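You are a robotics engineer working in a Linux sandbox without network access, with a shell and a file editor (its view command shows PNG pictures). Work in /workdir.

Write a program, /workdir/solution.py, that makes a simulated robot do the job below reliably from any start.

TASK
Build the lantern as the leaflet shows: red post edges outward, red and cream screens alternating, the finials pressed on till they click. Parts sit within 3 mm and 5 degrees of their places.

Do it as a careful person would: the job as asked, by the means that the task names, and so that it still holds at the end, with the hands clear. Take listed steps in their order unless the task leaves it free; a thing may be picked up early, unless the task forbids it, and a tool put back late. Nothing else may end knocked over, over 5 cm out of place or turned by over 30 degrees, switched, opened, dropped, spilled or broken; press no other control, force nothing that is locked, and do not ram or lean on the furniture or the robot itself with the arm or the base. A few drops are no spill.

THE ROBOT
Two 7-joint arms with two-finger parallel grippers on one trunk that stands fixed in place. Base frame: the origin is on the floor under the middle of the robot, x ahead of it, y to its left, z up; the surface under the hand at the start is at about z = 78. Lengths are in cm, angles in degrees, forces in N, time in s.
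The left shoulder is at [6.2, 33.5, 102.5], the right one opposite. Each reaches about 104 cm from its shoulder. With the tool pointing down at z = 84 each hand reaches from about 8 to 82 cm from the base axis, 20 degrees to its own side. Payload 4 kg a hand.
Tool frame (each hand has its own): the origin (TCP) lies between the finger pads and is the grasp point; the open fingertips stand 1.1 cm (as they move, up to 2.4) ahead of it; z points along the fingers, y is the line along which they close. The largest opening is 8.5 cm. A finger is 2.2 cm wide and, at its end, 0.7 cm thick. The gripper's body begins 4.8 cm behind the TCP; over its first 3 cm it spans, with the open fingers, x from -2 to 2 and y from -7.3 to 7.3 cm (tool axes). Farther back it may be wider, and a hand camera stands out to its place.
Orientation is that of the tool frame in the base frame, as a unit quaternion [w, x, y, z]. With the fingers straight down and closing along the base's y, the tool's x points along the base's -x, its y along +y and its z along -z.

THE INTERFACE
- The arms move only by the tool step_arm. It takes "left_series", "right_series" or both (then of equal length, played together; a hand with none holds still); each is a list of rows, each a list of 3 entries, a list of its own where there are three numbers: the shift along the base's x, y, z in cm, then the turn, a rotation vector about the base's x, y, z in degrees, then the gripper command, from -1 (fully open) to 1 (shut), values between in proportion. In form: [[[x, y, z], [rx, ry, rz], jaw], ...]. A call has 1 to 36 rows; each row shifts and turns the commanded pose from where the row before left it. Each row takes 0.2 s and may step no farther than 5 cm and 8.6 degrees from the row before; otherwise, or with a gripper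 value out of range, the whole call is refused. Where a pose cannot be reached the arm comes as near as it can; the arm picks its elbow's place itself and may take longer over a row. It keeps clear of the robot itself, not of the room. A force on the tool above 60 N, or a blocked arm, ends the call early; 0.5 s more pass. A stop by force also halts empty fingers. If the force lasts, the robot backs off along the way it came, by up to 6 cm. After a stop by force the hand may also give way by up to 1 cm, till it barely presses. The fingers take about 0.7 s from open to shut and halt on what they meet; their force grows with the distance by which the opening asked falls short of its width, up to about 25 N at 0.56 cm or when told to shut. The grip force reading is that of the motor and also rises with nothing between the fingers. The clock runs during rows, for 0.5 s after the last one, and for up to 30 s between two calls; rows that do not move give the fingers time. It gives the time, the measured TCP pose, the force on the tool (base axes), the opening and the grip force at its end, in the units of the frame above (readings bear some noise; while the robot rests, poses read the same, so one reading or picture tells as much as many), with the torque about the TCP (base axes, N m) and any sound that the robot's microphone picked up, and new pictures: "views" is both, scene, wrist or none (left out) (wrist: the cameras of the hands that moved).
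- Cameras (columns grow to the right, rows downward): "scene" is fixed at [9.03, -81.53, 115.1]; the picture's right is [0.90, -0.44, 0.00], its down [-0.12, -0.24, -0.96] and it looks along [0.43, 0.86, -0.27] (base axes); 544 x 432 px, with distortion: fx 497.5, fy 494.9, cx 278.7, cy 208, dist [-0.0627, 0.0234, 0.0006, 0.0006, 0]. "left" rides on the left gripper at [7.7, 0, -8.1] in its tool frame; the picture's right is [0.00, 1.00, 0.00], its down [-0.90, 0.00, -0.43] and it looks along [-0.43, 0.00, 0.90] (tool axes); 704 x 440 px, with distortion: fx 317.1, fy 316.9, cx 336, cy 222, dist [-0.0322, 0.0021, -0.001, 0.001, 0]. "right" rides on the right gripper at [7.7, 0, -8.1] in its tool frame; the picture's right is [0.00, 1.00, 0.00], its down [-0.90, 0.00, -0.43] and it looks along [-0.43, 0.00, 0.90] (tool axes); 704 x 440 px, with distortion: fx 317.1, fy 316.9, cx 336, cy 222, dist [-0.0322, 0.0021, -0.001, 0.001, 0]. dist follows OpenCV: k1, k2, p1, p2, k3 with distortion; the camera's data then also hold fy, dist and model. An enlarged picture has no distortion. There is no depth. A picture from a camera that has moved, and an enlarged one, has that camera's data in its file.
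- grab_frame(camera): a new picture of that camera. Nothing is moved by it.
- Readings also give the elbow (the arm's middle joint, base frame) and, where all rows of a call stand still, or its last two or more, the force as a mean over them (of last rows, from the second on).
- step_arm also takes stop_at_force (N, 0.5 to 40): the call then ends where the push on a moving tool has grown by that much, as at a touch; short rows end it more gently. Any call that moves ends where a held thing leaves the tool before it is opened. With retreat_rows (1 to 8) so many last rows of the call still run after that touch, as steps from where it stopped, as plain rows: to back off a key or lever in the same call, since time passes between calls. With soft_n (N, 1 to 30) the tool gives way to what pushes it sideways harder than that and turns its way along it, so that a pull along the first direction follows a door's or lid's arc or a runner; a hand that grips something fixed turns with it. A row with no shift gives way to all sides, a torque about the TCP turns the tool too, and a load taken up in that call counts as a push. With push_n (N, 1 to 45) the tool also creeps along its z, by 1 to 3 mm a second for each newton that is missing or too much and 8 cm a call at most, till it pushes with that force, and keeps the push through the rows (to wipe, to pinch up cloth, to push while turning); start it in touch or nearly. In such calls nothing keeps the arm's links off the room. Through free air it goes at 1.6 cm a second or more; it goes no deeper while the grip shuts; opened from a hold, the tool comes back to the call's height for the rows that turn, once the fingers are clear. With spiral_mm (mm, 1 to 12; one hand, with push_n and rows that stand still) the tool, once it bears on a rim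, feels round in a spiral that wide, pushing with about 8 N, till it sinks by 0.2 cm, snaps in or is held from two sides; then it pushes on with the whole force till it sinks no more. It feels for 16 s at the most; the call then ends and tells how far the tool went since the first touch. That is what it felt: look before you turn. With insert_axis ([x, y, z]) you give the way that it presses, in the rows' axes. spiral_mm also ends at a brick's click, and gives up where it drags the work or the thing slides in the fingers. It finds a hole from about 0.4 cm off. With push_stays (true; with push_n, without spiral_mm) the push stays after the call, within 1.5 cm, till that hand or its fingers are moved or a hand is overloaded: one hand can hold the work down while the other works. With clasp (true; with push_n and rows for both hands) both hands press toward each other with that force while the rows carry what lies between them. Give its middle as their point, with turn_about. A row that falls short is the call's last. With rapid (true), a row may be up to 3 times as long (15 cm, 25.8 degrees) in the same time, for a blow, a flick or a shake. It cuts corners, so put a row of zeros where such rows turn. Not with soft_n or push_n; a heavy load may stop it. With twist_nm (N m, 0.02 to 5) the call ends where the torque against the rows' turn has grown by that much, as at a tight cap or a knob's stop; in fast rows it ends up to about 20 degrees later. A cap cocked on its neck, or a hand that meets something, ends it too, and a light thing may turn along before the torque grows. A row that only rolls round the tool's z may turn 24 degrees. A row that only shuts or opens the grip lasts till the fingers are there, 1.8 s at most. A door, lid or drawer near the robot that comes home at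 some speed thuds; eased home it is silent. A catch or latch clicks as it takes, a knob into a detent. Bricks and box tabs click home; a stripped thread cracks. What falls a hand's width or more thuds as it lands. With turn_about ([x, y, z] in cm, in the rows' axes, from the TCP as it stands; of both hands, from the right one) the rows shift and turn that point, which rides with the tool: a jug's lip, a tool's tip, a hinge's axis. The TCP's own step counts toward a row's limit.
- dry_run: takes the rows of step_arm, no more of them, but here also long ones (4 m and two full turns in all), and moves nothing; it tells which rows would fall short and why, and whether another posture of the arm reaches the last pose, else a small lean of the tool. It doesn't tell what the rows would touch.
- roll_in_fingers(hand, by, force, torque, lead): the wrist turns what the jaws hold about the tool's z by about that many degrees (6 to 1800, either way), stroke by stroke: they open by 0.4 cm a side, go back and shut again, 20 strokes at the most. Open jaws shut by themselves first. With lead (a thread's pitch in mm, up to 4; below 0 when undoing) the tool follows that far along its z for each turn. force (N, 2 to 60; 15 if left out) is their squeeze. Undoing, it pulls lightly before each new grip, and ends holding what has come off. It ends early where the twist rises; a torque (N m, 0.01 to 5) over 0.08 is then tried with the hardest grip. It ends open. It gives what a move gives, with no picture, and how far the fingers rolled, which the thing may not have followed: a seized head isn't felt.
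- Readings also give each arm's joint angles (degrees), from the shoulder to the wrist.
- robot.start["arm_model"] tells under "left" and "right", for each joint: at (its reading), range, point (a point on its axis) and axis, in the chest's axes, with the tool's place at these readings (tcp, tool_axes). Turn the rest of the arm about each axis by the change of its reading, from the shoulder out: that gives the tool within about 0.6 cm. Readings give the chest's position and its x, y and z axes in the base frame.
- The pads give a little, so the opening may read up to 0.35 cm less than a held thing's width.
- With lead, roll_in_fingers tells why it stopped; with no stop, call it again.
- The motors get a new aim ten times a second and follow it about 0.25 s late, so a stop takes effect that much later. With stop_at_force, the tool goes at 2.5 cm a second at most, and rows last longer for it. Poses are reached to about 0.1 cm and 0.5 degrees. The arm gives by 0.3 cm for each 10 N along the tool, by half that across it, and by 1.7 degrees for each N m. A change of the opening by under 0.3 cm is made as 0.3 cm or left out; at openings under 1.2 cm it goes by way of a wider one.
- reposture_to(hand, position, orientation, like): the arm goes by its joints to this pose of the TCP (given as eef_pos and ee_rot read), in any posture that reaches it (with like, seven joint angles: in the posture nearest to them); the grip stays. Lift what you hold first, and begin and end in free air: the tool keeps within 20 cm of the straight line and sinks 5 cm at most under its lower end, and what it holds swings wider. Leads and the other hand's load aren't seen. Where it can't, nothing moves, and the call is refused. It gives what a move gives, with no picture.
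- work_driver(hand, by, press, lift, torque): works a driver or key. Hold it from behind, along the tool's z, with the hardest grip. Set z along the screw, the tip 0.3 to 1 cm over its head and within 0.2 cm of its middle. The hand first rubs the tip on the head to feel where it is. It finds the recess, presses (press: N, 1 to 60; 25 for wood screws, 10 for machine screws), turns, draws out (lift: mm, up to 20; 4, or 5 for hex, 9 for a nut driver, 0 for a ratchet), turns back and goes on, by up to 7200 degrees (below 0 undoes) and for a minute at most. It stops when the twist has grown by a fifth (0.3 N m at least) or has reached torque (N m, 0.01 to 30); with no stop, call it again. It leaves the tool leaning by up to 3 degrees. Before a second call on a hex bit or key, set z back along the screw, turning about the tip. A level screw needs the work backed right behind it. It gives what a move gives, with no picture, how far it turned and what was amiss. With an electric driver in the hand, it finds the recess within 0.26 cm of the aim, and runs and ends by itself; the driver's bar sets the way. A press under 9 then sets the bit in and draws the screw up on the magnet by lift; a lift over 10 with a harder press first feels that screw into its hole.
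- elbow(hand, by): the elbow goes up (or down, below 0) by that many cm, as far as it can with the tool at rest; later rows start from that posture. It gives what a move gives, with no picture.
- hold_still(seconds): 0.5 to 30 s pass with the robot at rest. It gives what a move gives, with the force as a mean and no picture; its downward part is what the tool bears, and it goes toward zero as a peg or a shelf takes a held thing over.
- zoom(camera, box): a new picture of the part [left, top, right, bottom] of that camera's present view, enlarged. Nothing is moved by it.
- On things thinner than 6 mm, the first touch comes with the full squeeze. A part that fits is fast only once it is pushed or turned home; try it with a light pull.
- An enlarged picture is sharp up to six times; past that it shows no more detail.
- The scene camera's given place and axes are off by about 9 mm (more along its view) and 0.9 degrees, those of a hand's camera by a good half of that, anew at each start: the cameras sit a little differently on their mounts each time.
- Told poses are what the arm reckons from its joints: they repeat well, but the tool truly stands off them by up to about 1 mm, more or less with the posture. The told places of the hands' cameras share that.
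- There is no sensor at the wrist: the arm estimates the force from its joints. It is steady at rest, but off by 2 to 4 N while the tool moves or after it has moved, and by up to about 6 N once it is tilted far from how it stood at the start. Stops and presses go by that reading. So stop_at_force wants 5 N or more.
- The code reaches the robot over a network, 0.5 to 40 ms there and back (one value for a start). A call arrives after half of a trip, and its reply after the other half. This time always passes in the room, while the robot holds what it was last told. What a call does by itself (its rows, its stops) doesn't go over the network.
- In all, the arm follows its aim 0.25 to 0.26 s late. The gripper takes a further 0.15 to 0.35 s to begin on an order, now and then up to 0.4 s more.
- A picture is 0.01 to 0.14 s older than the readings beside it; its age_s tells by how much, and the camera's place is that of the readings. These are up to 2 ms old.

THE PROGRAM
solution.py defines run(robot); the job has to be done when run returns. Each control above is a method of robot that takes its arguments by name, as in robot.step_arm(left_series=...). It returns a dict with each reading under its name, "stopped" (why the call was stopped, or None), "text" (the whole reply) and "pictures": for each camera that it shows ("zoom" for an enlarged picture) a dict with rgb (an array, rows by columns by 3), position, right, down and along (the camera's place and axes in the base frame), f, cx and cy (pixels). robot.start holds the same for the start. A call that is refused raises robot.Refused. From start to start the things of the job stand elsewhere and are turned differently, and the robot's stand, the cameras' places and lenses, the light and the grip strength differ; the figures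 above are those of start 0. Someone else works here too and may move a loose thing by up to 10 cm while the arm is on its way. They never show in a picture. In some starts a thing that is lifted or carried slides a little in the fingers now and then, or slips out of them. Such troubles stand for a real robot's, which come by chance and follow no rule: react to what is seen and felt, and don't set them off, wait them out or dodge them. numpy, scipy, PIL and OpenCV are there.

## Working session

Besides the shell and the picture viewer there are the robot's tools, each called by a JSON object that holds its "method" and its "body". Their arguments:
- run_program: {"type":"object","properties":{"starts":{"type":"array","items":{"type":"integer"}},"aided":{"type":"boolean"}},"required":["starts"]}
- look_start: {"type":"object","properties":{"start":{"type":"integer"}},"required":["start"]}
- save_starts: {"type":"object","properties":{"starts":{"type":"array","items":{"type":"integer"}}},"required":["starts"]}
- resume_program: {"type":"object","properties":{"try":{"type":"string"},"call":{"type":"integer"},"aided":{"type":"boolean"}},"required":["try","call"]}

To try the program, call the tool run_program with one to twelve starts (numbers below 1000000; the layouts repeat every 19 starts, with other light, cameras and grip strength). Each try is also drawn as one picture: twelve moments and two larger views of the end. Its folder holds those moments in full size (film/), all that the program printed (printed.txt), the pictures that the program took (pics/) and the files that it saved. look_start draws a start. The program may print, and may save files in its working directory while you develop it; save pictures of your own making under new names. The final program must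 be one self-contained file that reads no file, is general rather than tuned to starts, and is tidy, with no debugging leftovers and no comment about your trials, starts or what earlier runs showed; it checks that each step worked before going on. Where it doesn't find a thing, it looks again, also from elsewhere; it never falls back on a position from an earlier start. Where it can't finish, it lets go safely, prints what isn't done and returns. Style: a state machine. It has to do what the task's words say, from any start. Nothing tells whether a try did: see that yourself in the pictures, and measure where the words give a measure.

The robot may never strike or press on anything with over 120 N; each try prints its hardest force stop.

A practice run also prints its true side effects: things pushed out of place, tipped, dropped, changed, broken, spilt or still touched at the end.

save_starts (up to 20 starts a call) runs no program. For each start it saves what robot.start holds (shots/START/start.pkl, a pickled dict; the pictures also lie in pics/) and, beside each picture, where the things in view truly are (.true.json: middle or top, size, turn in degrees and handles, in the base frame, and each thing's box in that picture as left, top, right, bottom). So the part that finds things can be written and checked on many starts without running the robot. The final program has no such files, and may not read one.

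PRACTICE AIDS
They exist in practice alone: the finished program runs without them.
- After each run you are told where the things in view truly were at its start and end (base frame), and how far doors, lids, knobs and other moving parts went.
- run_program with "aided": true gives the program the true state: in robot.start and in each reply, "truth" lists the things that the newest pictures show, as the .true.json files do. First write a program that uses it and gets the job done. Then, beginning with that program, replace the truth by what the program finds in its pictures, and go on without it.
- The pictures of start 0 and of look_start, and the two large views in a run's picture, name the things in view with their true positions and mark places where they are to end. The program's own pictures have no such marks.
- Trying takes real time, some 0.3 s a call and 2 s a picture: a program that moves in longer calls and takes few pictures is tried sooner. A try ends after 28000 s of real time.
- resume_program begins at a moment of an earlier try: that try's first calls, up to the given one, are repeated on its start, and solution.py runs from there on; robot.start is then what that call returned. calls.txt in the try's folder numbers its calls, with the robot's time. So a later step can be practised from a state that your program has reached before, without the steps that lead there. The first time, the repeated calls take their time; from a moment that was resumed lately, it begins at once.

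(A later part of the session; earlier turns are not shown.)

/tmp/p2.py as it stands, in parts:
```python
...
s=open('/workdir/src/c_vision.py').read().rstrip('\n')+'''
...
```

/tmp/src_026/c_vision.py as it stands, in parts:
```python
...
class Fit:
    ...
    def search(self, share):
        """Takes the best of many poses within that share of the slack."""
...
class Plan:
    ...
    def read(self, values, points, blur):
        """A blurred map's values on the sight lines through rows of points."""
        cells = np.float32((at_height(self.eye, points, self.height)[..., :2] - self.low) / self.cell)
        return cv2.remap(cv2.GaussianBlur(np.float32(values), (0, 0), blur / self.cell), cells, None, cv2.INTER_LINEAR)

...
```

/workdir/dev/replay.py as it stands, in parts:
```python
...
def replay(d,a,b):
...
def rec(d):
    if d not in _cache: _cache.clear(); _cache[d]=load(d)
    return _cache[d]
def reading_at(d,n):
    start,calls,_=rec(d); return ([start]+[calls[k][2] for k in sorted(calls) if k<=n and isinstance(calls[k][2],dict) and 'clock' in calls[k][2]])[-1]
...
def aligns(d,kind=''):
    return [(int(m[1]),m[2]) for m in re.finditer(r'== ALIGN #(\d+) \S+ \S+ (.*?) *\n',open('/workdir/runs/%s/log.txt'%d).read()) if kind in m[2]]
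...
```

View /tmp/a.png

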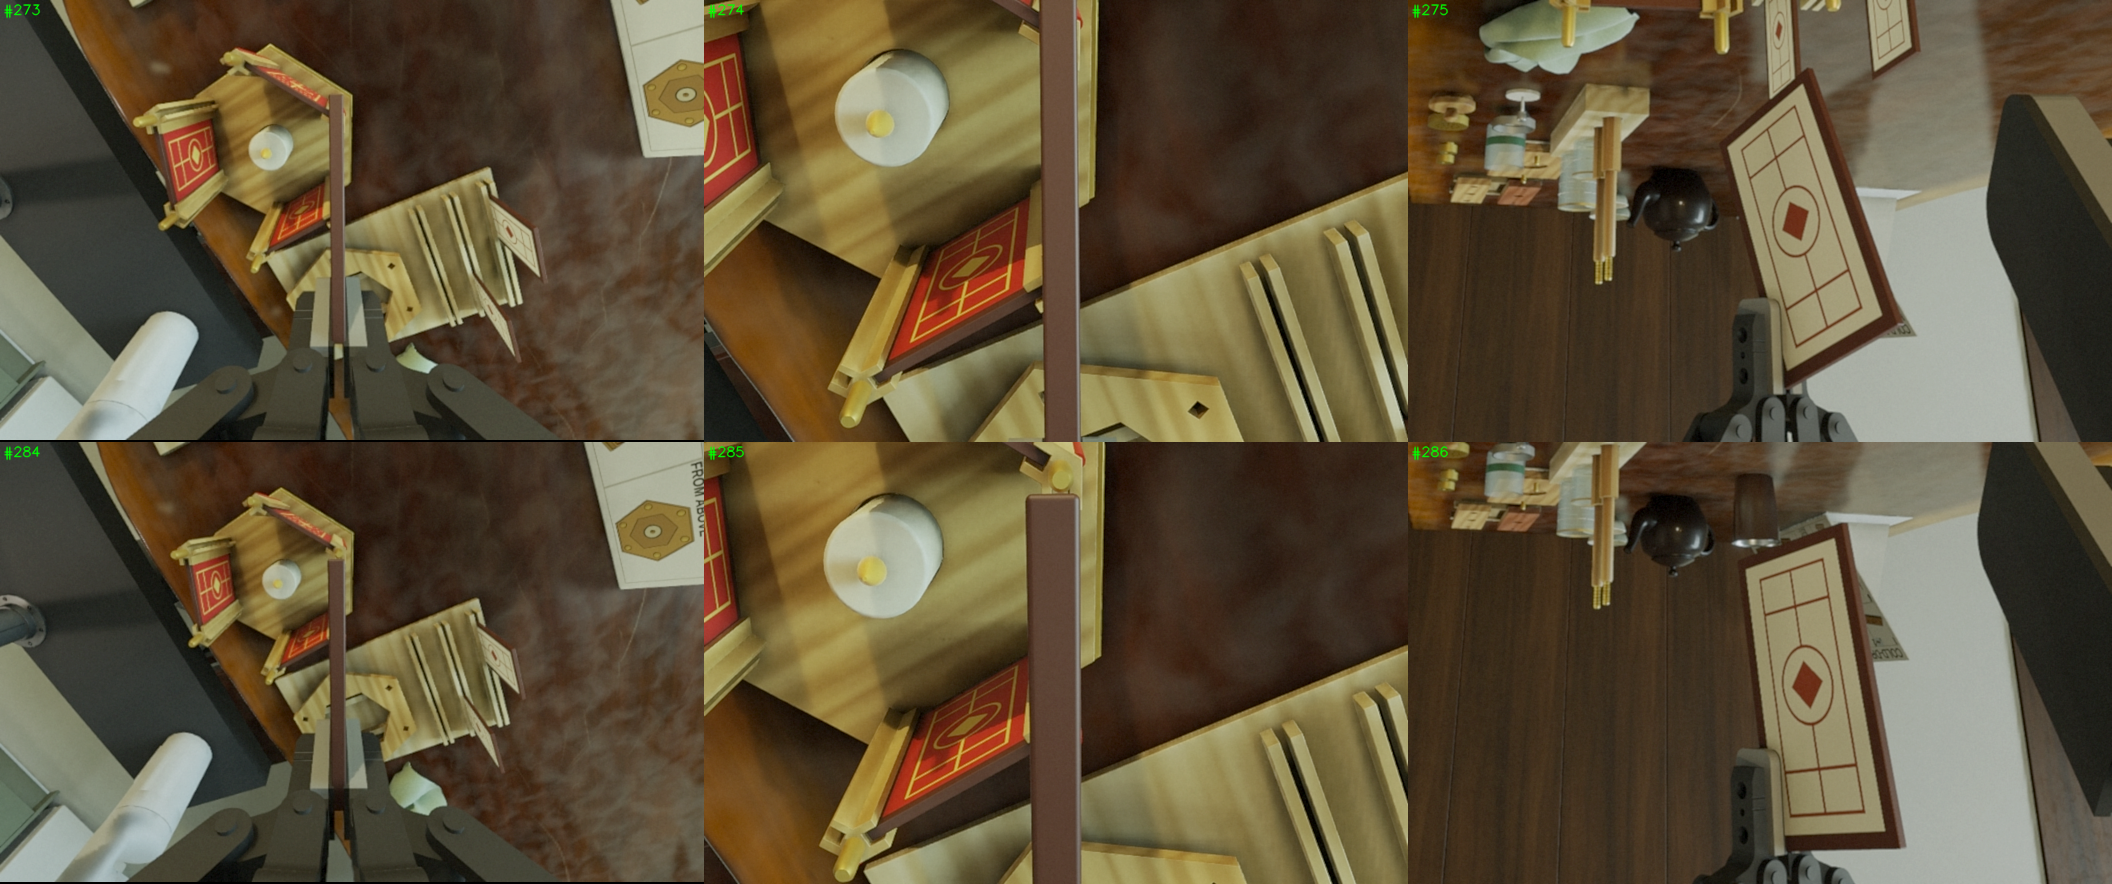

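```bash
cd /workdir && sed -n 120,318p src/c_vision.py
```

```text
        return np.hstack([self.rates @ frame, np.radians(lever @ frame)])

    def nearest(self, spread):
        """For each point, the offset of the likeliest edge and the trust in it."""
        offsets = np.arange(-self.half, self.half + 1)
        liking = self.peaks * self.evidence * np.exp(-0.5 * (offsets / spread) ** 2)
        best = np.clip(liking.argmax(1), 1, len(offsets) - 2)
        rows = np.arange(len(best))
        before, at, after = (self.steps[rows, best + k] for k in (-1, 0, 1))
        fine = np.clip(0.5 * (before - after) / np.minimum(before - 2 * at + after, -1e-6), -0.5, 0.5)
        return offsets[best] + fine, self.evidence[rows, best] * self.peaks[rows, best]


def traces_of(thing, views, others, reach):
    traces = [Trace(thing, view, others, reach) for view in views]
    return [trace for trace in traces if len(trace.points) >= 6]


def agreement(thing, views, others=()):
    """The share of its visible outline along which the pictures show an edge."""
    hits = []
    for trace in traces_of(thing, views, others, 0):
        tolerance = max(1.0, 0.04 * trace.scale)
        offsets, trust = trace.nearest(tolerance)
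        hits.append(trust * (np.abs(offsets) < 1.3 * tolerance))
    return float(np.concatenate(hits).mean()) if hits else 0.0


class Fit:
    """Moves a thing onto its edges in the views.

    slack is how far it may be off: three shifts and three turns in the frame, by default its own.
    """

    def __init__(self, thing, views, slack, others=(), frame=None):
        self.thing, self.views, self.others = thing, views, others
        self.slack = np.maximum(np.array(slack, float), 1e-4)
        self.start, self.frame, self.step = thing.pose, frame or thing.pose, np.zeros(6)
        radius = norm(thing.corners - self.frame.p).max()
        self.reach = self.slack[:3].max() + radius * math.radians(self.slack[3:].max())
        self.random = np.random.default_rng(0)
        self.score = 0.0

    def advance(self, step):
        self.step = self.step + step
        self.thing = self.thing.at(self.start.nudged(self.step, self.frame))

    def jacobian(self, trace):
        return trace.jacobian(self.frame.R, self.frame @ self.step[:3])

    def search(self, share):
        """Takes the best of many poses within that share of the slack."""
        tries = self.random.normal(size=(1500, 6)) * self.slack * share
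        tries[0] = 0
        merit, count = np.zeros(len(tries)), 0
        for trace in traces_of(self.thing, self.views, self.others, 2.5 * self.reach * share):
            blur = max(0.7, 0.12 * self.reach * share * trace.scale)
            ridge = ndimage.maximum_filter1d(trace.evidence * trace.peaks, int(blur) | 1, axis=1)
            ridge = ndimage.gaussian_filter1d(ridge, blur / 2 + 0.4, axis=1)
            some = np.arange(0, len(ridge), 1 + len(ridge) // 250)
            columns = np.rint(self.jacobian(trace)[some] @ tries.T).astype(int) + trace.half
            merit += ridge[some[:, None], np.clip(columns, 0, 2 * trace.half)].sum(0)
            count += len(some)
        merit = merit / max(count, 1) - 0.003 * (((self.step + tries) / self.slack) ** 2).sum(1)
        self.advance(tries[merit.argmax()])
        self.score = merit.max()
        return self

    def polish(self):
        """Narrows the search, then settles by least squares; the score is the agreement."""
        self.search(0.45).search(0.2)
        for spread in (0.15, 0.1, 0.06, 0.04, 0.04):
            system, pull = np.diag(self.slack ** -2.0), -self.step / self.slack ** 2
            for trace in traces_of(self.thing, self.views, self.others, 3 * spread):
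                offsets, weights = weighted_offsets(trace, spread)
                jacobian = self.jacobian(trace)
                system += jacobian.T @ (weights[:, None] * jacobian)
                pull += jacobian.T @ (weights * offsets)
            self.advance(np.linalg.solve(system, pull))
        self.score = agreement(self.thing, self.views, self.others)
        return self


def best_fit(fits, keep=3):
    """Of several first guesses, the thing that agrees best with the views, and its agreement."""
    hopeful = sorted((each.search(1.0) for each in fits), key=lambda each: -each.score)[:keep]
    best = max((each.polish() for each in hopeful), key=lambda each: each.score)
    return best.thing, best.score


def fit(thing, views, slack, others=(), frame=None):
    return best_fit([Fit(thing, views, slack, others, frame)])


def slides(sideways, down=(0,)):
    """A grid of ways in which a part may slide between the pads, as steps in the pads' frame."""
    return np.array([(x, 0, z, 0, 0, 0) for x in sideways for z in down], float)


def oddness(sideways):
    """What speaks against so much of a slide before any picture is seen."""
    return 0.1 * (1 - np.exp(-0.5 * (sideways / 0.14) ** 2)) + 0.1 * sideways ** 2


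def slide_merits(thing, blurs, others, pads, steps):
    """How well the views, each good to its blur, show a held part after each of the steps.

    Only edges that such steps shift count, strong ones most, and each view has about the same
    say however few of them it shows.
    """
    merits = np.zeros(len(steps))
    reach = 0.3 + np.abs(steps).max(0)[:3] @ [1, 0, 0.5]
    for trace in traces_of(thing, list(blurs), others, reach):
        jacobian = trace.jacobian(pads.R, pads.p)
        telling, misleading = norm(jacobian[:, [0, 2]]) / trace.scale, jacobian[:, 1] / trace.scale
        weights = np.minimum(2 * telling, 1) ** 2 * telling ** 2 / (telling ** 2 + 0.1 * misleading ** 2 + 1e-9)
        some = np.flatnonzero(weights > 0.05)
        some = some[::1 + len(some) // 120]
        if len(some):
            blur = max(1.0, blurs[trace.view] * trace.scale)
            bell = -0.5 * (np.arange(-int(2.5 * blur), int(2.5 * blur) + 1) / blur) ** 2
            strength = (trace.peaks * trace.contrast ** 2 / (9 + trace.contrast ** 2))[some]
            ridge = np.exp(ndimage.grey_dilation(np.log(strength + 1e-4), structure=bell[None],
                                                 mode="constant", cval=-9))
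            columns = np.clip(np.rint(jacobian[some] @ steps.T).astype(int) + trace.half, 0, 2 * trace.half)
            merits += weights[some] @ np.take_along_axis(ridge, columns, 1) / (weights[some].sum() + 3)
    return merits


def find_slip(thing, blurs, others, pads, falls, deepest):
    """Where a held part has slid to, and how far down that is.

    falls are the likely ones, each with what speaks against it.  Any other fall has to show
    much better than all of those.
    """
    local = slides(np.arange(-0.9, 0.91, 0.05), np.arange(-0.5, 0.49, 0.1))
    finds = []
    for middle in np.arange(-0.5, deepest + 0.6):
        anchor, down = thing.pose.shifted(middle * pads.axis), middle + local[:, 2]
        merits = slide_merits(thing.at(anchor), blurs, others, pads, local) - oddness(local[:, 0])
        finds.append((merits.max() - 0.14, anchor.nudged(local[merits.argmax()], pads), down[merits.argmax()]))
        for fall, doubt in falls.items():
            like = np.where(np.abs(down - fall) < 0.6, merits - doubt, -9)
            finds.append((like.max(), thing.pose.shifted(fall * pads.axis), fall))
    _, pose, fall = max(finds, key=lambda each: each[0])
    return thing.at(pose), fall


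def sweep(thing, view, others):
    """Slides and turns an upright thing over the table; gives it at the places where the view
    shows its edges best."""
    cell, count = 0.5, 24
    light = cv2.GaussianBlur(np.log(view.rgb + 12), (0, 0), max(0.8, 0.3 * cell * view.scale(thing.middle)))
    down, right = (slope.mean(-1) for slope in np.gradient(light, axis=(0, 1)))
    slope = np.float32(np.stack([right, down, 0 * down], -1) / np.hypot(np.hypot(right, down), 0.03)[..., None])
    shifts = np.array([(x, y, 0) for x, y in itertools.product(cell * np.arange(-count, count + 1), repeat=2)])
    yaws, scores = np.arange(-30, 30, 3), []
    for yaw in yaws:
        turned = thing.at(thing.pose.spun(yaw))
        points, tangents = thing.shape.outline(turned.pose.inv() @ view.eye, 0.6)
        points, tangents = turned.pose @ points, tangents @ turned.pose.R.T
        some = np.flatnonzero(~turned.hides(points, view.eye, -0.03))
        some = some[::1 + len(some) // 220]
        places = points[some] + shifts[:, None]
        pixels = view.project(places)
        along = unit(view.project(places + 0.05 * tangents[some]) - pixels)
        found = view.sample(pixels, slope)
        across = np.abs(found[..., 0] * along[..., 1] - found[..., 1] * along[..., 0])
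        lengthwise = np.abs((found[..., :2] * along).sum(-1))
        scores.append(((across - lengthwise) * view.contains(pixels)).mean(1))
    best = np.max(scores, axis=0).reshape(2 * count + 1, -1)
    peaks = np.flatnonzero(best == ndimage.maximum_filter(best, 3))
    finds = [thing.at(thing.pose.spun(yaws[np.argmax(scores, axis=0)[k]]).shifted(shifts[k]))
             for k in peaks[np.argsort(-best.ravel()[peaks])]]
    return [find for find in finds if all(other.distance(find.pose.p) > 7 for other in others)][:6]


def weighted_offsets(trace, spread):
    """Offsets to the nearest edges, and weights that discount those beyond the spread."""
    spread = max(1.0, spread * trace.scale)
    offsets, trust = trace.nearest(spread)
    noise = max(1.0, 0.04 * trace.scale)
    return offsets, trust / (1 + (offsets / spread) ** 2) ** 2 / noise ** 2 * min(1.0, 40 / len(offsets))


def mount_by_pads(views, mount, rough=False):
    """Shifts the camera's mount so that the open pads show where they are; None if they don't show."""
    own = [view.of_hand(mount) for view in views]
    lattice = np.array(list(itertools.product(range(-4, 5), repeat=3)))
    starts = 0.5 * lattice[norm(lattice / [2.4, 2.4, 4.2]) <= rough] @ own[0].camera.R.T
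    slack = vec(1, 1, 1, 0, 0, 0) * (0.2 if rough else 0.06)
    pads, score = best_fit([Fit(Thing(PADS, Pose(start)), own, slack) for start in starts], 5)
    return pads.pose.inv() @ mount if score > 0.6 else None


def mount_by_target(thing, views, others, mount):
    """Turns the camera's mount about the pads so that views from several sides agree on a flat thing.

    The thing is first fitted in each view alone; those fits lead the joint one to the right edges.
```

```bash
cd /workdir && sed -n 213,385p src/e_parts.py; cat src/g_plan.py
```

```text
class Post(TallKind):
    name, shape = "post", POST
    entry, hover, sag, lift, gate, height = TENON, 6.7, 4.6, 2.6, 7.0, POST_BODY + PIN
    ledges, centre = (TENON,), Pose([-0.13, 0, POST_BODY / 2])
    astray, leaning = (Pose(), Pose().spun(180)), (0.25, 0.25, 0.3, 7, 7, 4)

    def fits(self, part, views, others, scale):
        if part.pose.lean < UPRIGHT:
            return [Fit(part.at(part.pose.spun(yaw)), views, (0.15, 0.15, 0.03, 0.3, 0.3, 2), others)
                    for yaw in (0, 180)]
        slack = [*scale * vec(0.15, 0.15, 0.35, 1.2, 1.2), 10]
        frames = [(part.pose @ self.centre @ Pose(R=turn([flip, 0, 0]))).spun(roll)
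                  for flip in (0, 180) for roll in range(0, 360, 30)]
        return [Fit(part.at(frame @ self.centre.inv()), views, slack, others, frame)
                for frame in frames if frame.lean < 155]

    def merit(self, fitted):
        part, shares = fitted.thing, []
        line = part.pose @ np.linspace([0.7, 0, 1], [0.7, 0, POST_BODY - 0.5], 30)
        for view in fitted.views:
            colours = view.colours(line + 0.12 * unit(view.eye - line), [*fitted.others, part])
            shares += list(colours[:, 0] > 2 * colours[:, 1] + 15)
        return fitted.score + 0.5 * (np.mean(shares) if len(shares) > 8 else 0.3)

    def focus(self, part):
        return part.pose @ [0, 0, POST_BODY - 0.5], 7.0

    def grasps(self, part):
        grasps = both_ways(vec(-0.13, 0, POST_BODY - self.sag), -Z, X, 1.73, 1.6, sag=self.sag)
        if part.pose.lean > 25:
            down, body = -unit(part.pose.R[2] * [1, 1, 0]), POST.prisms[0].corners
            across = body @ np.cross(down, Z)
            tip = (across.min() + across.max()) / 2 * np.cross(down, Z) + ((body @ down).max() - 0.4) * down
            for along, (spare, cost) in itertools.product((3.2, 1.6, 4.6), ((1.4, 0), (0.6, 3))):
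                grasps += self.by_the_side(tip + along * Z, down, np.ptp(across), spare, cost + abs(along - 3.2) / 2)
        for grasp in grasps:
            grasp.narrowest = 1.73
        return grasps

    @staticmethod
    def likeness(plan, wood):
        """Narrow dark streaks on yellow wood: whichever way up it lies, its red edge or a groove shows so."""
        light, _, yellow = tint(cv2.morphologyEx(plan.rgb, cv2.MORPH_CLOSE, disc(1 / plan.cell)), wood)
        darker = light - tint(plan.rgb, wood)[0]
        return ramp(darker, 0.12, 0.4) * ramp(yellow, 0, 0.15) * ramp(light, -1.3, -0.9) * plan.valid

    def fallen(self, views, wood, middle, others):
        """First guesses at the posts that lie round the middle."""
        plans = [Plan(view, TABLE_Z + 2, *area_round(middle, 35), 0.15, others) for view in views]
        lines = find_lines([(plan, self.likeness(plan, wood)) for plan in plans], POST_BODY)
        return [Thing(POST, pose.raised(-0.7) @ self.centre.inv()) for merit, pose in lines[:4] if merit > 0.25]


class Screen(TallKind):
    name, shape, hand = "screen", SCREEN, "right"
    entry, hover, height, symmetry, close_up = POST_BODY, POST_BODY + PIN + 5.5, SCREEN_HEIGHT, 180, 12.0
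    sag, gate, approach, home, stand_back = 5.0, 5.7, PIN + 0.9, 1.0, 1.2
    ledges, centre = (POST_BODY, POST_BODY + PIN), Pose([0, 0, SCREEN_HEIGHT / 2])
    astray, leaning = [Pose(shift * Y) for shift in (0, -1.5, 1.5, -3, 3)], (0.3, 0.8, 0.8, 2, 8, 3)
    upended = centre @ Pose(R=turn([180, 0, 0])) @ centre.inv()

    def fits(self, part, views, others, scale):
        if part.pose.lean < UPRIGHT:
            return [Fit(part, views, (0.08, 0.25, 0.03, 0.15, 1.0, 0.7), others)]
        return [Fit(part, views, (0.2, 0.2, 0.2, 1.5, 1.5, 1.5), others, part.pose @ self.centre)]

    def merit(self, fitted):
        return fitted.score + 0.5 * self.framed(fitted.thing, fitted.views, fitted.others)

    def focus(self, part):
        return part.pose @ [0, 0, SCREEN_HEIGHT], 10.0

    def grasps(self, part):
        grasps = []
        for sag in (self.sag, self.sag - 1.2):
            grasps += both_ways(vec(0, 0, SCREEN_HEIGHT - sag), -Z, X, 0.39, 1.3, 2 * (self.sag - sag), sag=sag)
        sides = ((X, 0.9, SCREEN_WIDTH, 0), (X, 0.12, SCREEN_WIDTH, 1), (Y, -0.7, 0.39, 0))
        for (axis, depth, width, cost), end, along in itertools.product(sides, (-1, 1), (2.6, 4.2)):
            if part.pose.lean > 25 and abs(part.pose.R[2] @ axis) > 0.4:
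                down = -np.sign(part.pose.R[2] @ axis) * axis
                tip = self.centre.p + end * along * Z + depth * down
                grasps += self.by_the_side(tip, down, width, 1.5, cost + along / 4, end)[:1 if 0 < depth < 0.2 else 3]
        return grasps

    def fallen(self, views, wood, middle, others):
        """First guesses at the screens whose panels show whole in one of the views."""
        guesses = []
        for view in views:
            for frame in find_rectangles(view, SCREEN_WIDTH - 1.2, SCREEN_HEIGHT - 1.2):
                part = Thing(SCREEN, frame @ self.centre.inv())
                part = part if frame.lean < 90 else part.at(part.pose @ self.upended)
                fresh = all(norm(frame.p - guess.frame.p) > 1.5 or abs(frame.R[:, 0] @ guess.start.R[:, 0]) < 0.98
                            for guess in guesses)
                if fresh and -2 < part.corners[:, 2].min() - TABLE_Z < 6:
                    sight = Pose(frame.p, swing(UP, view.eye - frame.p))
                    guesses.append(Fit(part, views, (0.2, 0.2, 1, 5, 5, 1.5), others, sight))
        return [guess.search(1.0).search(0.7).polish().thing for guess in guesses]

    @staticmethod
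    def faces(part, views):
        """The views that show it other than on edge, each with the pose of the face that it shows."""
        slants = [unit(view.eye - part.middle) @ part.pose.R[:, 0] for view in views]
        return [(view, part.pose @ Pose(math.copysign(0.25, slant) * X))
                for view, slant in zip(views, slants) if abs(slant) > 0.15]

    def framed(self, part, views, others):
        """The share of its frame that looks darker than the panel beside it."""
        sides = [(y * (SCREEN_WIDTH / 2 - 0.3), z, -y, 0) for y in (-1, 1) for z in np.linspace(1.5, 10.3, 12)]
        ends = [(y, SCREEN_HEIGHT / 2 + z * 5.6, 0, -z) for z in (-1, 1) for y in np.linspace(-2.2, 2.2, 8)]
        marks, darker = np.array(sides + ends), []
        for view, face in self.faces(part, views):
            frame, panel = (face @ np.pad(marks[:, :2] + step * marks[:, 2:], ((0, 0), (1, 0))) for step in (0, 0.6))
            seen = view.shows(frame, others) & view.shows(panel, others)
            frame, panel = (view.sample(view.project(points))[seen, 0] for points in (frame, panel))
            darker += list(1.25 * frame < panel)
        return (sum(darker) + 1) / (len(darker) + 2)

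    def colour(self, part, views, others):
        """"red" or "cream", or None where too little of a framed panel shows."""
        grid = list(itertools.product([0], np.linspace(-2.5, 2.5, 9), np.linspace(3, 10.6, 12)))
        colours = [view.colours(face @ grid, others) for view, face in self.faces(part, views)]
        colours = np.vstack([np.zeros((0, 3)), *colours])
        if len(colours) < 20 or self.framed(part, views, others) < 0.45:
            return None
        red = np.mean(colours[:, 0] > 1.7 * colours[:, 1])
        return "red" if red > 0.55 else "cream" if red < 0.4 else None


class Ring(Kind):
    name, shape, hand = "ring", RING, "right"
    entry, hover, gate, height, symmetry, close_up = PIN, 3.2, 2.5, RING_THICK, 60, None
    ledges = (PIN,)

    def fit_loose(self, part, views, others, scale=1.0):
        return fit(part, views, (0.25 * scale, 0.25 * scale, 0.05, 0.2, 0.2, 1.5 * scale), others)

    def grasps(self, part):
        grasps = []
        for yaw, (depth, cost) in itertools.product(range(30, 360, 60), ((-0.6, 0), (0.15, 2))):
            grasps += both_ways(6.8 * heading(yaw) + depth * Z, -Z, heading(yaw), 3.33, 2.0, cost)
        return grasps


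CANDLES, POSTS, SCREENS, RINGS, FINIALS = Candle(), Post(), Screen(), Ring(), Finial()
KIND_OF = {kind.shape: kind for kind in (CANDLES, POSTS, SCREENS, RINGS, FINIALS)}


class Seat:
    """Where a part belongs, in the base's frame."""

    def __init__(self, kind, radius, yaw, height, colour=None):
        self.kind, self.colour = kind, colour
        self.pose = Pose.flat(radius * heading(yaw) + height * UP, yaw)
        self.filled = self.pressed = False
        self.failures = self.misses = self.relays = 0
        self.awkward = []           # poses of the hand from which the part would not go in

    @property
    def name(self):
        return f"{self.colour} {self.kind.name}" if self.colour else self.kind.name


def leaflet():
    """The leaflet's steps, each a list of seats."""
    return [[Seat(CANDLES, 0, 0, -WELL_DEPTH)],
            [Seat(POSTS, SOCKET_RADIUS, yaw, 0) for yaw in range(0, 360, 60)],
            [Seat(SCREENS, BAY_RADIUS, yaw, 0, "red") for yaw in range(30, 360, 120)],
            [Seat(SCREENS, BAY_RADIUS, yaw, 0, "cream") for yaw in range(90, 360, 120)],
            [Seat(RINGS, 0, 0, POST_BODY)],
            [Seat(FINIALS, SOCKET_RADIUS, yaw, POST_BODY + RING_THICK) for yaw in range(0, 360, 60)]]


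# ------------------------------------------------------------------------- choosing poses

BARRED = 100.0          # the cost of what cannot be done
LAY_PLACES = [(x, y) for x in (-18, -14.5, -11) for y in (-8.3, -5.2, 14.5)] + [(-14.5, 1), (-14.5, 6), (-6, 15)]


def effort(arm, *series):
    """For each index, the cost of the hardest of the series' poses."""
    strain = np.max([arm.strain(poses) for poses in series], axis=0)
    return strain ** 2 + BARRED * (strain > 1)


def crowding(gaps, least, ample):
    return 2 * ramp(gaps, ample, least) + BARRED * (gaps < least)


def vantage(arm, point, distance, obstacles, tilts=(-25, -12), yaws=range(0, 360, 20)):
    """An easy pose from which the camera shows the point and what lies round it."""
    poses = [arm.within_reach(arm.facing(point, distance, yaw, tilt)) for yaw in yaws for tilt in tilts]
    costs = effort(arm, poses) + crowding(clearance(arm.balls(), poses, obstacles), 1.0, 3.0)
    around = patch(point, 6, point[2] + 2)
    costs += [arm.pose.angle_to(pose) / 150 + 2 * (1 - arm.sees(pose, around, [])) for pose in poses]
    return poses[costs.argmin()] if costs.min() < BARRED else None


def lookout(arm, place, obstacles):
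    """A pose beside the lantern from which the camera sees it nearly from the side."""
    poses = [arm.facing(place + 11 * UP, distance, -yaw * arm.sign, tilt)
             for distance, yaw, tilt in itertools.product((43, 47, 39), (75, 85, 65, 95, 50), (40, 30))]
    costs = effort(arm, poses) + crowding(clearance(arm.balls(OPEN), poses, obstacles), 1.0, 3.0)
    return poses[np.argmin(costs + np.linspace(0, 0.3, len(poses)))]


def taking_cost(arm, part, grasp, obstacles, least=0.06):
    kind, pick = KIND_OF[part.shape], part.pose @ grasp.tool
    way = [pick] + [arm.within_reach(pick.backed(back)) for back in (1.2, kind.gate, STAND_OFF)]
    cost = grasp.cost + effort(arm, [pick], way[-1:])[0]
    if cost >= BARRED:
        return cost
    closing = np.vstack([hand_balls(grasp.gap), hand_balls(grasp.width)])
    tight = min(clearance(closing, [pick], obstacles)[0],
                clearance(hand_balls(grasp.gap), way, [*obstacles, part]).min())
    roomy = clearance(hand_balls(grasp.gap), [pose.raised(0.5) for pose in way], obstacles).min()
    hidden = 1 - arm.sees(way[-1], patch(kind.focus(part)[0], 0.6, kind.focus(part)[0][2]), obstacles)
    return cost + BARRED * (tight < least) + 2 * ramp(roomy, 0.6, 0) + 3 * hidden


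def placings(arm, kind, goal, load, gap, obstacles):
    """The tool's poses that put a part held in that way at the goal, and their costs."""
    poses = [goal.spun(yaw) @ load.inv() for yaw in range(0, 360, kind.symmetry)]
    low = [pose.raised(max(kind.release, 0)) for pose in poses]
    gaps = np.minimum(*(clearance(hand_balls(gap), each, obstacles)
                        for each in (low, [pose.backed(kind.gate) for pose in low])))
    return poses, effort(arm, poses, [pose.raised(kind.hover - kind.sag) for pose in poses]) + crowding(gaps, 0.05, 0.5)


def best_take(arm, parts, obstacles, goal=None, detour=6.0):
    """The cost, part and grasp of the easiest take, for setting the part at the goal if one is
    given; detour is the cost of having to lay it down and take it again."""
    options = [(detour if goal and not grasp.direct else 0, part, grasp)
               for part in parts for grasp in KIND_OF[part.shape].grasps(part)]
    best = (BARRED, None, None)
    for cost, part, grasp in sorted(options, key=lambda option: option[0] + option[2].cost):
        if cost + grasp.cost >= best[0]:
            break
        others = [other for other in obstacles if other is not part]
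        cost += taking_cost(arm, part, grasp, others)
        if goal and grasp.direct and cost < best[0]:
            cost += placings(arm, KIND_OF[part.shape], goal, grasp.tool.inv(), grasp.gap, others)[1].min()
        if cost < best[0]:
            best = (cost, part, grasp)
    return best


def meeting(giver, taker, goal, obstacles):
    """Where the giver should hold out its part, and the grasp in which the taker can set it at the goal."""
    choices = itertools.product((98, 104, 110), (36, 44, 52), (-14, 0, 14), (-30, 0, 30), (45, 30, 60))
    poses = [Pose([x, y, z], tool_axes(yaw - 90 * giver.sign, tilt)) for z, x, y, yaw, tilt in choices]
    parts = [giver.load.at(pose @ giver.load.pose) for pose in poses]
    costs = effort(giver, poses) + crowding(clearance(giver.balls(), poses, obstacles), 2.0, 4.0)
    costs += np.linspace(0, 0.3, len(poses))
    best = (BARRED, None, None)
    for grasp in KIND_OF[giver.load.shape].grasps(giver.load.at(goal))[:2]:
        picks = [part.pose @ grasp.tool for part in parts]
        both = costs + effort(taker, picks, [pick.backed(STAND_OFF) for pick in picks])
        both += placings(taker, KIND_OF[giver.load.shape], goal, grasp.tool.inv(), grasp.gap, obstacles)[1].min()
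        for k in np.argsort(both)[:12]:
            cost = both[k] + taking_cost(taker, parts[k], grasp, obstacles + giver.bulk(poses[k]), least=0.4)
            best = (cost, poses[k], grasp) if cost < best[0] else best
    return best[1:]


def lay_place(arm, grasp, was, bench, obstacles, later):
    """Where to put the round part in the hand down, so that it is easy to take among the later obstacles."""
    kind, lying, best = KIND_OF[was.shape], was.lying, (BARRED, None)
    for place, direction in itertools.product(LAY_PLACES, range(0, 360, 45)):
        centre = bench.trays["left"].pose @ [*place, 0]
        centre[2] = bench.floor_at(centre) + (kind.radius if lying else kind.waist)
        part = kind.resting(centre, direction if lying else None)
        part = part if lying else part.at(part.pose.spun(direction))
        if norm(part.middle - was.middle) < 2 or clearance(part.balls, [Pose(0.5 * UP)], [*obstacles, *later])[0] < 0.4:
            continue
        cost = taking_cost(arm, part, grasp, obstacles)
        if cost < best[0]:
            cost += min(taking_cost(arm, part, each, later) for each in kind.grasps(part) if each.direct)
        if cost < best[0]:
            best = (cost, part)
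    return best[1]


def base_place(bench, arms):
    """The nearest pose of the base in which both arms reach all of the lantern."""
    def overreach(point):
        return max(norm((point - arms[side].shoulder)[:2]) - most for side, most in (("left", 58.5), ("right", 55.0)))

    base = bench.base
    if overreach(base.pose.p) <= 0:
        return base.pose
    edge = (bench.trays["left"].pose @ [POST_BOARD[0, 0], POST_BOARD[0, 1], 0])[0]
    poses = [base.pose.shifted(vec(x, y, 0)) for x in np.arange(0, -30, -0.5) for y in np.arange(-10, 10.1, 0.5)]
    poses = [pose for pose in poses if overreach(pose.p) < -1.2 and pose.p[0] > edge + 2]
    for pose in sorted(poses, key=lambda pose: norm(pose.p - base.pose.p)):
        rims = np.array([each @ BASE.balls[:, :3] for each in [base.pose, *leg(base.pose, pose)]])
        room = np.min([tray.distance(rims).min(1) for tray in bench.trays.values()], axis=0)
        if room.min() >= min(room[0], 1.0):
            return pose
    return base.pose
```

```bash
cd /workdir && cat dev/replay.py; cat dev/events.py; grep -n "RAIL\|SCREEN" src/b_shapes.py; grep "see_load" runs/02[0-3]_*/log.txt runs/027_*/log.txt | grep SCREEN | grep -v 027_start68 | python3 -c "
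import sys,re
for l in sys.stdin:
    m=re.search(r'see_load \[([0-9., ]+)\]',l)
    if float(m[1].split(',')[-1])<0.62: print(l[:220].rstrip())
"
```

```text
"""replay.py RUN FROM TO [k] : replays a recorded run offline from the last saved state before call FROM; draws all fits made between calls FROM..TO"""
import sys,glob,pickle,os,numpy as np
from PIL import Image
exec(open('/workdir/dev/vl.py').read())
exec(compile(open('/workdir/src/z_debug.py').read(),'z_debug','exec'))
def load(d):
    f=open('/workdir/runs/%s/rec.pkl'%d,'rb'); start=pickle.load(f); calls={}; states=[]; n=0
    while True:
        try: r=pickle.load(f)
        except Exception: break
        if r[0]=='state': states.append(r[1:])
        elif r[0]=='resume': n=r[1]; calls[n]=('x',{},r[2][0]); states.append((n,r[2][1]))
        else: n+=1; calls[n]=r
    return start,calls,states
class End(BaseException): pass
class Fake:
    class Refused(Exception): pass
    def __init__(s,d,start,calls,last): s.d,s.start,s.calls,s.last=d,start,calls,last
    def __getattr__(s,name):
        def f(**a):
            n=_D.n
            if n>s.last or n not in s.calls: raise End
            nm,_,r=s.calls[n]
            if nm!=name: print('DIVERGED at',n,name,'vs',nm); raise End
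            if isinstance(r,str): raise s.Refused(r)
            r=dict(r); r['pictures']={k:dict(v,rgb=cv2.imdecode(np.frombuffer(v['rgb'],'uint8'),1)) for k,v in r['pictures'].items()}
            return r
        return f
def job_at(d,n,last=1e9):
    start,calls,states=load(d); robot=Fake(d,start,calls,last); ok=[s for s in states if s[0]<=n]
    if not ok: _D.n=0; job=Job(robot); st=State.SURVEY
    else:
        _D.n,blob=ok[-1]; job=Job.__new__(Job); job.rig=Rig(robot)
        job.rig.reading=[calls[k][2] for k in sorted(calls) if k<=_D.n and isinstance(calls[k][2],dict) and 'clock' in calls[k][2]][-1]; st=_restore(job,blob)
    _D.job=job; return job,st
def replay(d,a,b):
    job,st=job_at(d,a,b); out=[]
    _D.hook=lambda t,s,views,others: out.append((_D.n,t,s,views,others)) if _D.n>=a else None
    first=Job.survey
    if st is not State.SURVEY:
        def once(self): Job.survey=first; return st
        Job.survey=once
    try: job.run()
    except End: pass
    return job,out
_D.log=open('/tmp/replay.txt','w')
if __name__=='__main__' and len(sys.argv)>3 and sys.argv[0].endswith('replay.py'):
    job,out=replay(sys.argv[1],int(sys.argv[2]),int(sys.argv[3])); ims=[];labels=[]
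    pick=eval(sys.argv[4]) if len(sys.argv)>4 else None
    for i,(n,t,s,views,others) in enumerate(out):
        print(i,n,_nm(t),round(s,2),_ps(t.pose))
        if pick is None or i in pick:
            for v in views[-2:]: ims.append(draw(v,[t],others)); labels.append('%d #%d %s %.2f'%(i,n,_nm(t),s))
    sheet(ims[:8],2,labels=labels)
_cache={}
def rec(d):
    if d not in _cache: _cache.clear(); _cache[d]=load(d)
    return _cache[d]
def reading_at(d,n):
    start,calls,_=rec(d); return ([start]+[calls[k][2] for k in sorted(calls) if k<=n and isinstance(calls[k][2],dict) and 'clock' in calls[k][2]])[-1]
def state_at(d,n):
    start,calls,states=rec(d); job=Job.__new__(Job); job.rig=Rig(Fake(d,start,calls,0)); job.rig.reading=reading_at(d,n)
    _restore(job,[s for s in states if s[0]<=n][-1][1]); _D.job=job; return job
def view_at(job,d,n):
    name,a,r=rec(d)[1][n]; keep=job.rig.reading; job.rig.reading=reading_at(d,n); p=list(r['pictures'].values())[0]
    v=job.arms[a['camera']].view_of(dict(p,rgb=cv2.imdecode(np.frombuffer(p['rgb'],'uint8'),1))); job.rig.reading=keep; v.side=a['camera']; v.n=n; v.truth=r.get('truth'); return v
def pics_after(job,d,n):
    """the pictures taken after call n up to the next move"""
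    calls=rec(d)[1]; out=[]; n+=1
    while n in calls and calls[n][0] in ('grab_frame','zoom'): out.append(view_at(job,d,n)); n+=1
    return out
def aligns(d,kind=''):
    return [(int(m[1]),m[2]) for m in re.finditer(r'== ALIGN #(\d+) \S+ \S+ (.*?) *\n',open('/workdir/runs/%s/log.txt'%d).read()) if kind in m[2]]
def true_of(thing,views):
    key={'CANDLE':'candle','FINIAL':'finial','POST':'post','SCREEN':'screen','RING':'ring','BASE':'base'}[_nm(thing)]
    m={'POST':thing.pose@[-.13,0,6.25],'FINIAL':thing.pose@[0,0,1.235]}.get(_nm(thing),thing.middle)
    c=[a for v in views for a in (v.truth or []) if key in a['name']]
    if not c: return None,None
    a=min(c,key=lambda a:norm(np.array(a['centre'])-m)); d=np.array(a['centre'])-m
    return (d,a) if norm(d)<3 else (None,None)
def event(path):
    d,n,name,blob,reading,pics=pickle.load(open(path,'rb')); job=Job.__new__(Job); job.rig=Rig.__new__(Rig); job.rig.reading=reading; _restore(job,blob); _D.job=job; job.arm=job.carrier()
    own=[];aside=[]
    for nm,a,r in pics:
        p=list(r['pictures'].values())[0]; v=job.arms[a['camera']].view_of(dict(p,rgb=cv2.imdecode(np.frombuffer(p['rgb'],'uint8'),1))); v.truth=r.get('truth')
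        if a['camera']==job.arm.side:
            if not aside: own.append(v)
        elif nm=='zoom' and not aside: aside.append(v)
    return job,own,aside
"""events.py: collects the first ALIGN of each part into /tmp/ev/*.pkl"""
import sys; runs=sys.argv[1:]; sys.argv=['x']
exec(open('/workdir/dev/replay.py').read())
os.makedirs('/tmp/ev',exist_ok=True)
for d in runs:
    txt=open('/workdir/runs/%s/log.txt'%d).read(); last=-99; takes=[int(m[1]) for m in re.finditer(r'== TAKE #(\d+)',txt)]; seen=set()
    for n,name in aligns(d):
        t=max(k for k in takes if k<=n)
        if (t in seen and not (d,)==(0,) and not (d=="019_start21" and 340<n<440 or d=="019_start25" and n<160 or d=="019_start17" and 240<n<270)) or n>600 or "finial" in name: continue
        seen.add(t); calls=rec(d)[1]; pics=[]; k=n+1
        while k in calls and calls[k][0] in ('grab_frame','zoom'): pics.append(calls[k]); k+=1
        blob=[s for s in rec(d)[2] if s[0]<=n][-1][1]
        pickle.dump((d,n,name,blob,reading_at(d,n),pics),open('/tmp/ev/%s_%03d_%s.pkl'%(d,n,name.split('@')[0].split()[-1]),'wb'))
12:SCREEN_WIDTH, SCREEN_THICK, SCREEN_HEIGHT = 7.0, 0.4, 11.8
22:SCREEN_BOARD = rectangle(-9, 24, -11, 11)
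73:    plan = rectangle(-SCREEN_THICK / 2, SCREEN_THICK / 2, -SCREEN_WIDTH / 2, SCREEN_WIDTH / 2)
74:    shape = Shape().block(plan, 0, SCREEN_HEIGHT)
75:    panel = rectangle(-SCREEN_WIDTH / 2 + 0.6, SCREEN_WIDTH / 2 - 0.6, 0.6, SCREEN_HEIGHT - 0.6)
76:    for x in (-SCREEN_THICK / 2, SCREEN_THICK / 2):
110:    shape = Shape().loop(SCREEN_BOARD, BOARD).solid(SCREEN_BOARD, 0, BOARD)
118:BASE, RING, POST, SCREEN = make_base(), make_ring(), make_post(), make_screen()
121:POST_TRAY, SCREEN_TRAY = make_post_tray(), make_screen_tray()
runs/021_start25/log.txt:      see_load [0.51] ('SCREEN [56.33 -7.26 98.71] az0 ln0.1 ERR[-0.06 -0.25  2.91] tyaw-90.0 ttilt1', 'fall 0.00', 'slid', array([-0.12,  0.02,  0.  ]), array([ 0.32, -0.  ,  0.25]))
runs/021_start25/log.txt:      see_load [0.37] ('SCREEN [56.39 -6.22 95.85] az-1 ln0.5 ERR[-0.06  0.07  0.05] tyaw-91.0 ttilt2', 'fall 2.92', 'slid', array([ 0.21, -0.01,  2.93]), array([ 0.09, -0.  ,  0.  ]))
runs/021_start25/log.txt:      see_load [0.39] ('SCREEN [56.17 -6.65 98.67] az-1 ln0.1 ERR[-0.14 -0.16 -0.03] tyaw-90.0 ttilt1', 'fall 2.93', 'slid', array([-0.01, -0.09,  2.93]), array([ 0.03, -0.  ,  0.02]))
runs/021_start25/log.txt:      see_load [0.57] ('SCREEN [56.58 -6.66 98.69] az-1 ln0.4 ERR[ 0.16 -0.24 -0.01] tyaw-90.0 ttilt1', 'fall 2.93', 'slid', array([-0.12,  0.16,  2.93]), array([-0.2 ,  0.  ,  0.33]))
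runs/021_start25/log.txt:      see_load [0.45] ('SCREEN [56.37 -5.45 99.11] az180 ln0.5 ERR[-0.28  1.06  0.41] tyaw89.0 ttilt10', 'fall 2.57', 'slid', array([0.14, 0.05, 2.57]), array([ 0.3 , -0.  , -0.06]))
runs/021_start25/log.txt:      see_load [0.39] ('SCREEN [56.09 -5.32 98.35] az179 ln0.2 ERR[-0.19  1.17  0.05] tyaw89.0 ttilt10', 'fall 2.93', 'slid', array([-0.  ,  0.02,  2.93]), array([0.19, 0.  , 0.18]))
runs/021_start25/log.txt:      see_load [0.47] ('SCREEN [56.05 -5.61 98.77] az179 ln0.2 ERR[-0.24  1.2   0.17] tyaw89.0 ttilt10', 'fall 2.85', 'slid', array([0.04, 0.02, 2.85]), array([0.27, 0.  , 0.41]))
runs/021_start25/log.txt:      see_load [0.41] ('SCREEN [56.2  -6.16 98.41] az179 ln0.3 ERR[-0.33  1.43 -0.19] tyaw89.0 ttilt18', 'fall 3.15', 'slid', array([0.64, 0.01, 3.15]), array([ 0.35, -0.  ,  0.36]))
runs/021_start25/log.txt:      see_load [0.4] ('SCREEN [55.94 -5.72 98.8 ] az179 ln0.4 ERR[-0.33  1.32 -0.1 ] tyaw89.0 ttilt18', 'fall 3.06', 'slid', array([0.74, 0.04, 3.07]), array([ 0.18, -0.  ,  0.17]))
runs/021_start25/log.txt:      see_load [0.47] ('SCREEN [56.03 -4.77 98.88] az179 ln0.4 ERR[-0.33  2.21  0.08] tyaw89.0 ttilt19', 'fall 2.85', 'slid', array([-0.02,  0.08,  2.85]), array([-0.01,  0.  ,  0.26]))
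runs/021_start25/log.txt:      see_load [0.44] ('SCREEN [56.28 -5.45 98.14] az179 ln0.2 ERR[-0.03  2.24 -0.36] tyaw89.0 ttilt19', 'fall 3.36', 'slid', array([-0.07, -0.14,  3.36]), array([ 0.09, -0.  ,  0.13]))
runs/021_start25/log.txt:      see_load [0.42] ('SCREEN [56.15 -5.56 98.74] az179 ln0.1 ERR[-0.05  2.24 -0.36] tyaw89.0 ttilt19', 'fall 3.29', 'slid', array([-0.08, -0.13,  3.29]), array([0.11, 0.  , 0.07]))
runs/021_start25/log.txt:      see_load [0.47] ('SCREEN [ 55.95  -5.75 100.28] az178 ln0.4 ERR[-0.33  2.69  1.28] tyaw88.0 ttilt24', 'fall 1.60', 'slid', array([-0.05,  0.04,  1.6 ]), array([0.13, 0.  , 0.48]))
runs/021_start25/log.txt:      see_load [0.4] ('SCREEN [56.37 -5.55 98.57] az180 ln0.2 ERR[-0.13  2.67  1.17] tyaw89.0 ttilt24', 'fall 1.74', 'slid', array([-0.04, -0.15,  1.75]), array([ 0.08, -0.  ,  0.02]))
runs/021_start25/log.txt:      see_load [0.27] ('SCREEN [56.25 -7.67 99.09] az-0 ln0.3 ERR[ 0.34 -2.51  1.49] tyaw-91.0 ttilt24', 'fall 1.41', 'slid', array([ 0.13, -0.05,  1.41]), array([ 0.04,  0.  , -0.41]))
runs/022_start36/log.txt:      see_load [0.58] ('SCREEN [ 41.83  -1.83 100.24] az-58 ln0.3 ERR[ 0.44  0.14 -0.06] tyaw-148.0 ttilt0', 'fall 0.05', 'slid', array([0.5 , 0.07, 0.06]), array([-0.08, -0.  , -0.03]))
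runs/022_start36/log.txt:      see_load [0.58] ('SCREEN [ 41.84  -1.86 100.19] az-58 ln0.5 ERR[ 0.45  0.19 -0.11] tyaw-148.0 ttilt1', 'fall 0.07', 'slid', array([0.49, 0.07, 0.09]), array([-0.1 , -0.  , -0.03]))
```

```bash
cd /workdir && sed -n 105,116p src/b_shapes.py; sed -n 40,130p src/a_geometry.py; cat > /tmp/k1.py <<'EOF'
import sys,re,time; args=sys.argv[1:]; sys.argv=['x']
exec(open('/workdir/dev/replay.py').read())
os.makedirs('/tmp/ev2',exist_ok=True)
for d in args:
    for n,name in aligns(d,'screen'):
        calls=rec(d)[1]; pics=[]; k=n+1
        while k in calls and calls[k][0] in ('grab_frame','zoom'): pics.append(calls[k]); k+=1
        blob=[s for s in rec(d)[2] if s[0]<=n][-1][1]
        pickle.dump((d,n,name,blob,reading_at(d,n),pics),open('/tmp/ev2/%s_%03d.pkl'%(d,n),'wb'))
EOF
python3 /tmp/k1.py 021_start25 022_start36 $(cd runs; ls -d 027_*); ls /tmp/ev2 | wc -l
```

```text
    return shape


def make_screen_tray():
    """Origin on the table under the ring's place, x toward the screens."""
    shape = Shape().loop(SCREEN_BOARD, BOARD).solid(SCREEN_BOARD, 0, BOARD)
    for y in (-4, 4):
        shape.solid(rectangle(-8, 8, y - 0.6, y + 0.6), 0, RING_REST)
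    for x in SLOT_ROWS:
        shape.solid(rectangle(x - 0.8, x + 0.8, -10, 10), 0, 2.8)
    return shape

    return (angle + period / 2) % period - period / 2


def heading(angle):
    return vec(math.cos(math.radians(angle)), math.sin(math.radians(angle)), 0)


def azimuth(v):
    return math.degrees(math.atan2(v[1], v[0]))


def angle_between(a, b):
    return math.degrees(math.acos(np.clip(unit(a) @ unit(b), -1, 1)))


def turn(rotvec):
    """The matrix of a rotation vector."""
    return cv2.Rodrigues(np.radians(np.asarray(rotvec, float)))[0]


def rotvec_of(matrix):
    return np.degrees(Rotation.from_matrix(matrix).as_rotvec())


def swing(a, b):
    """The shortest rotation that takes direction a to direction b."""
    return turn(unit(np.cross(a, b)) * angle_between(a, b))


def tool_axes(yaw, tilt=0.0):
    """Fingers down, closing across the heading yaw, then tipped toward that heading."""
    return turn([0, 0, yaw]) @ turn([0, -tilt, 0]) @ TOOL_DOWN


class Pose:
    """A frame: its origin p and its axes, the columns of R."""

    def __init__(self, p=(0, 0, 0), R=None):
        self.p = np.array(p, float)
        self.R = np.eye(3) if R is None else R

    @staticmethod
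    def flat(p, yaw=0.0):
        return Pose(p, turn([0, 0, yaw]))

    @staticmethod
    def lying(p, direction):
        """A frame whose z lies level along the heading and whose x points up."""
        z = heading(direction)
        return Pose(p, np.column_stack([UP, np.cross(z, UP), z]))

    def __matmul__(self, other):
        if isinstance(other, Pose):
            return Pose(self.p + self.R @ other.p, self.R @ other.R)
        return np.asarray(other, float) @ self.R.T + self.p

    def inv(self):
        return Pose(-self.p @ self.R, self.R.T)

    def shifted(self, shift):
        return Pose(self.p + shift, self.R)

    def raised(self, height):
        return self.shifted(height * UP)

    def backed(self, distance):
        return self.shifted(-distance * self.axis)

    def spun(self, yaw):
        """Turned about its own z."""
        return Pose(self.p, self.R @ turn([0, 0, yaw]))

    def turned(self, rotation, about):
        return Pose(about + rotation @ (self.p - about), rotation @ self.R)

    def nudged(self, step, frame):
        """Moved by three shifts and three turns in the given frame."""
        return frame @ Pose(step[:3], turn(step[3:])) @ frame.inv() @ self

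    def angle_to(self, other):
        return float(norm(rotvec_of(self.R.T @ other.R)))

    @property
    def yaw(self):
        return azimuth(self.R[:, 0])

    @property
    def axis(self):
        return self.R[:, 2]

    @property
399
```

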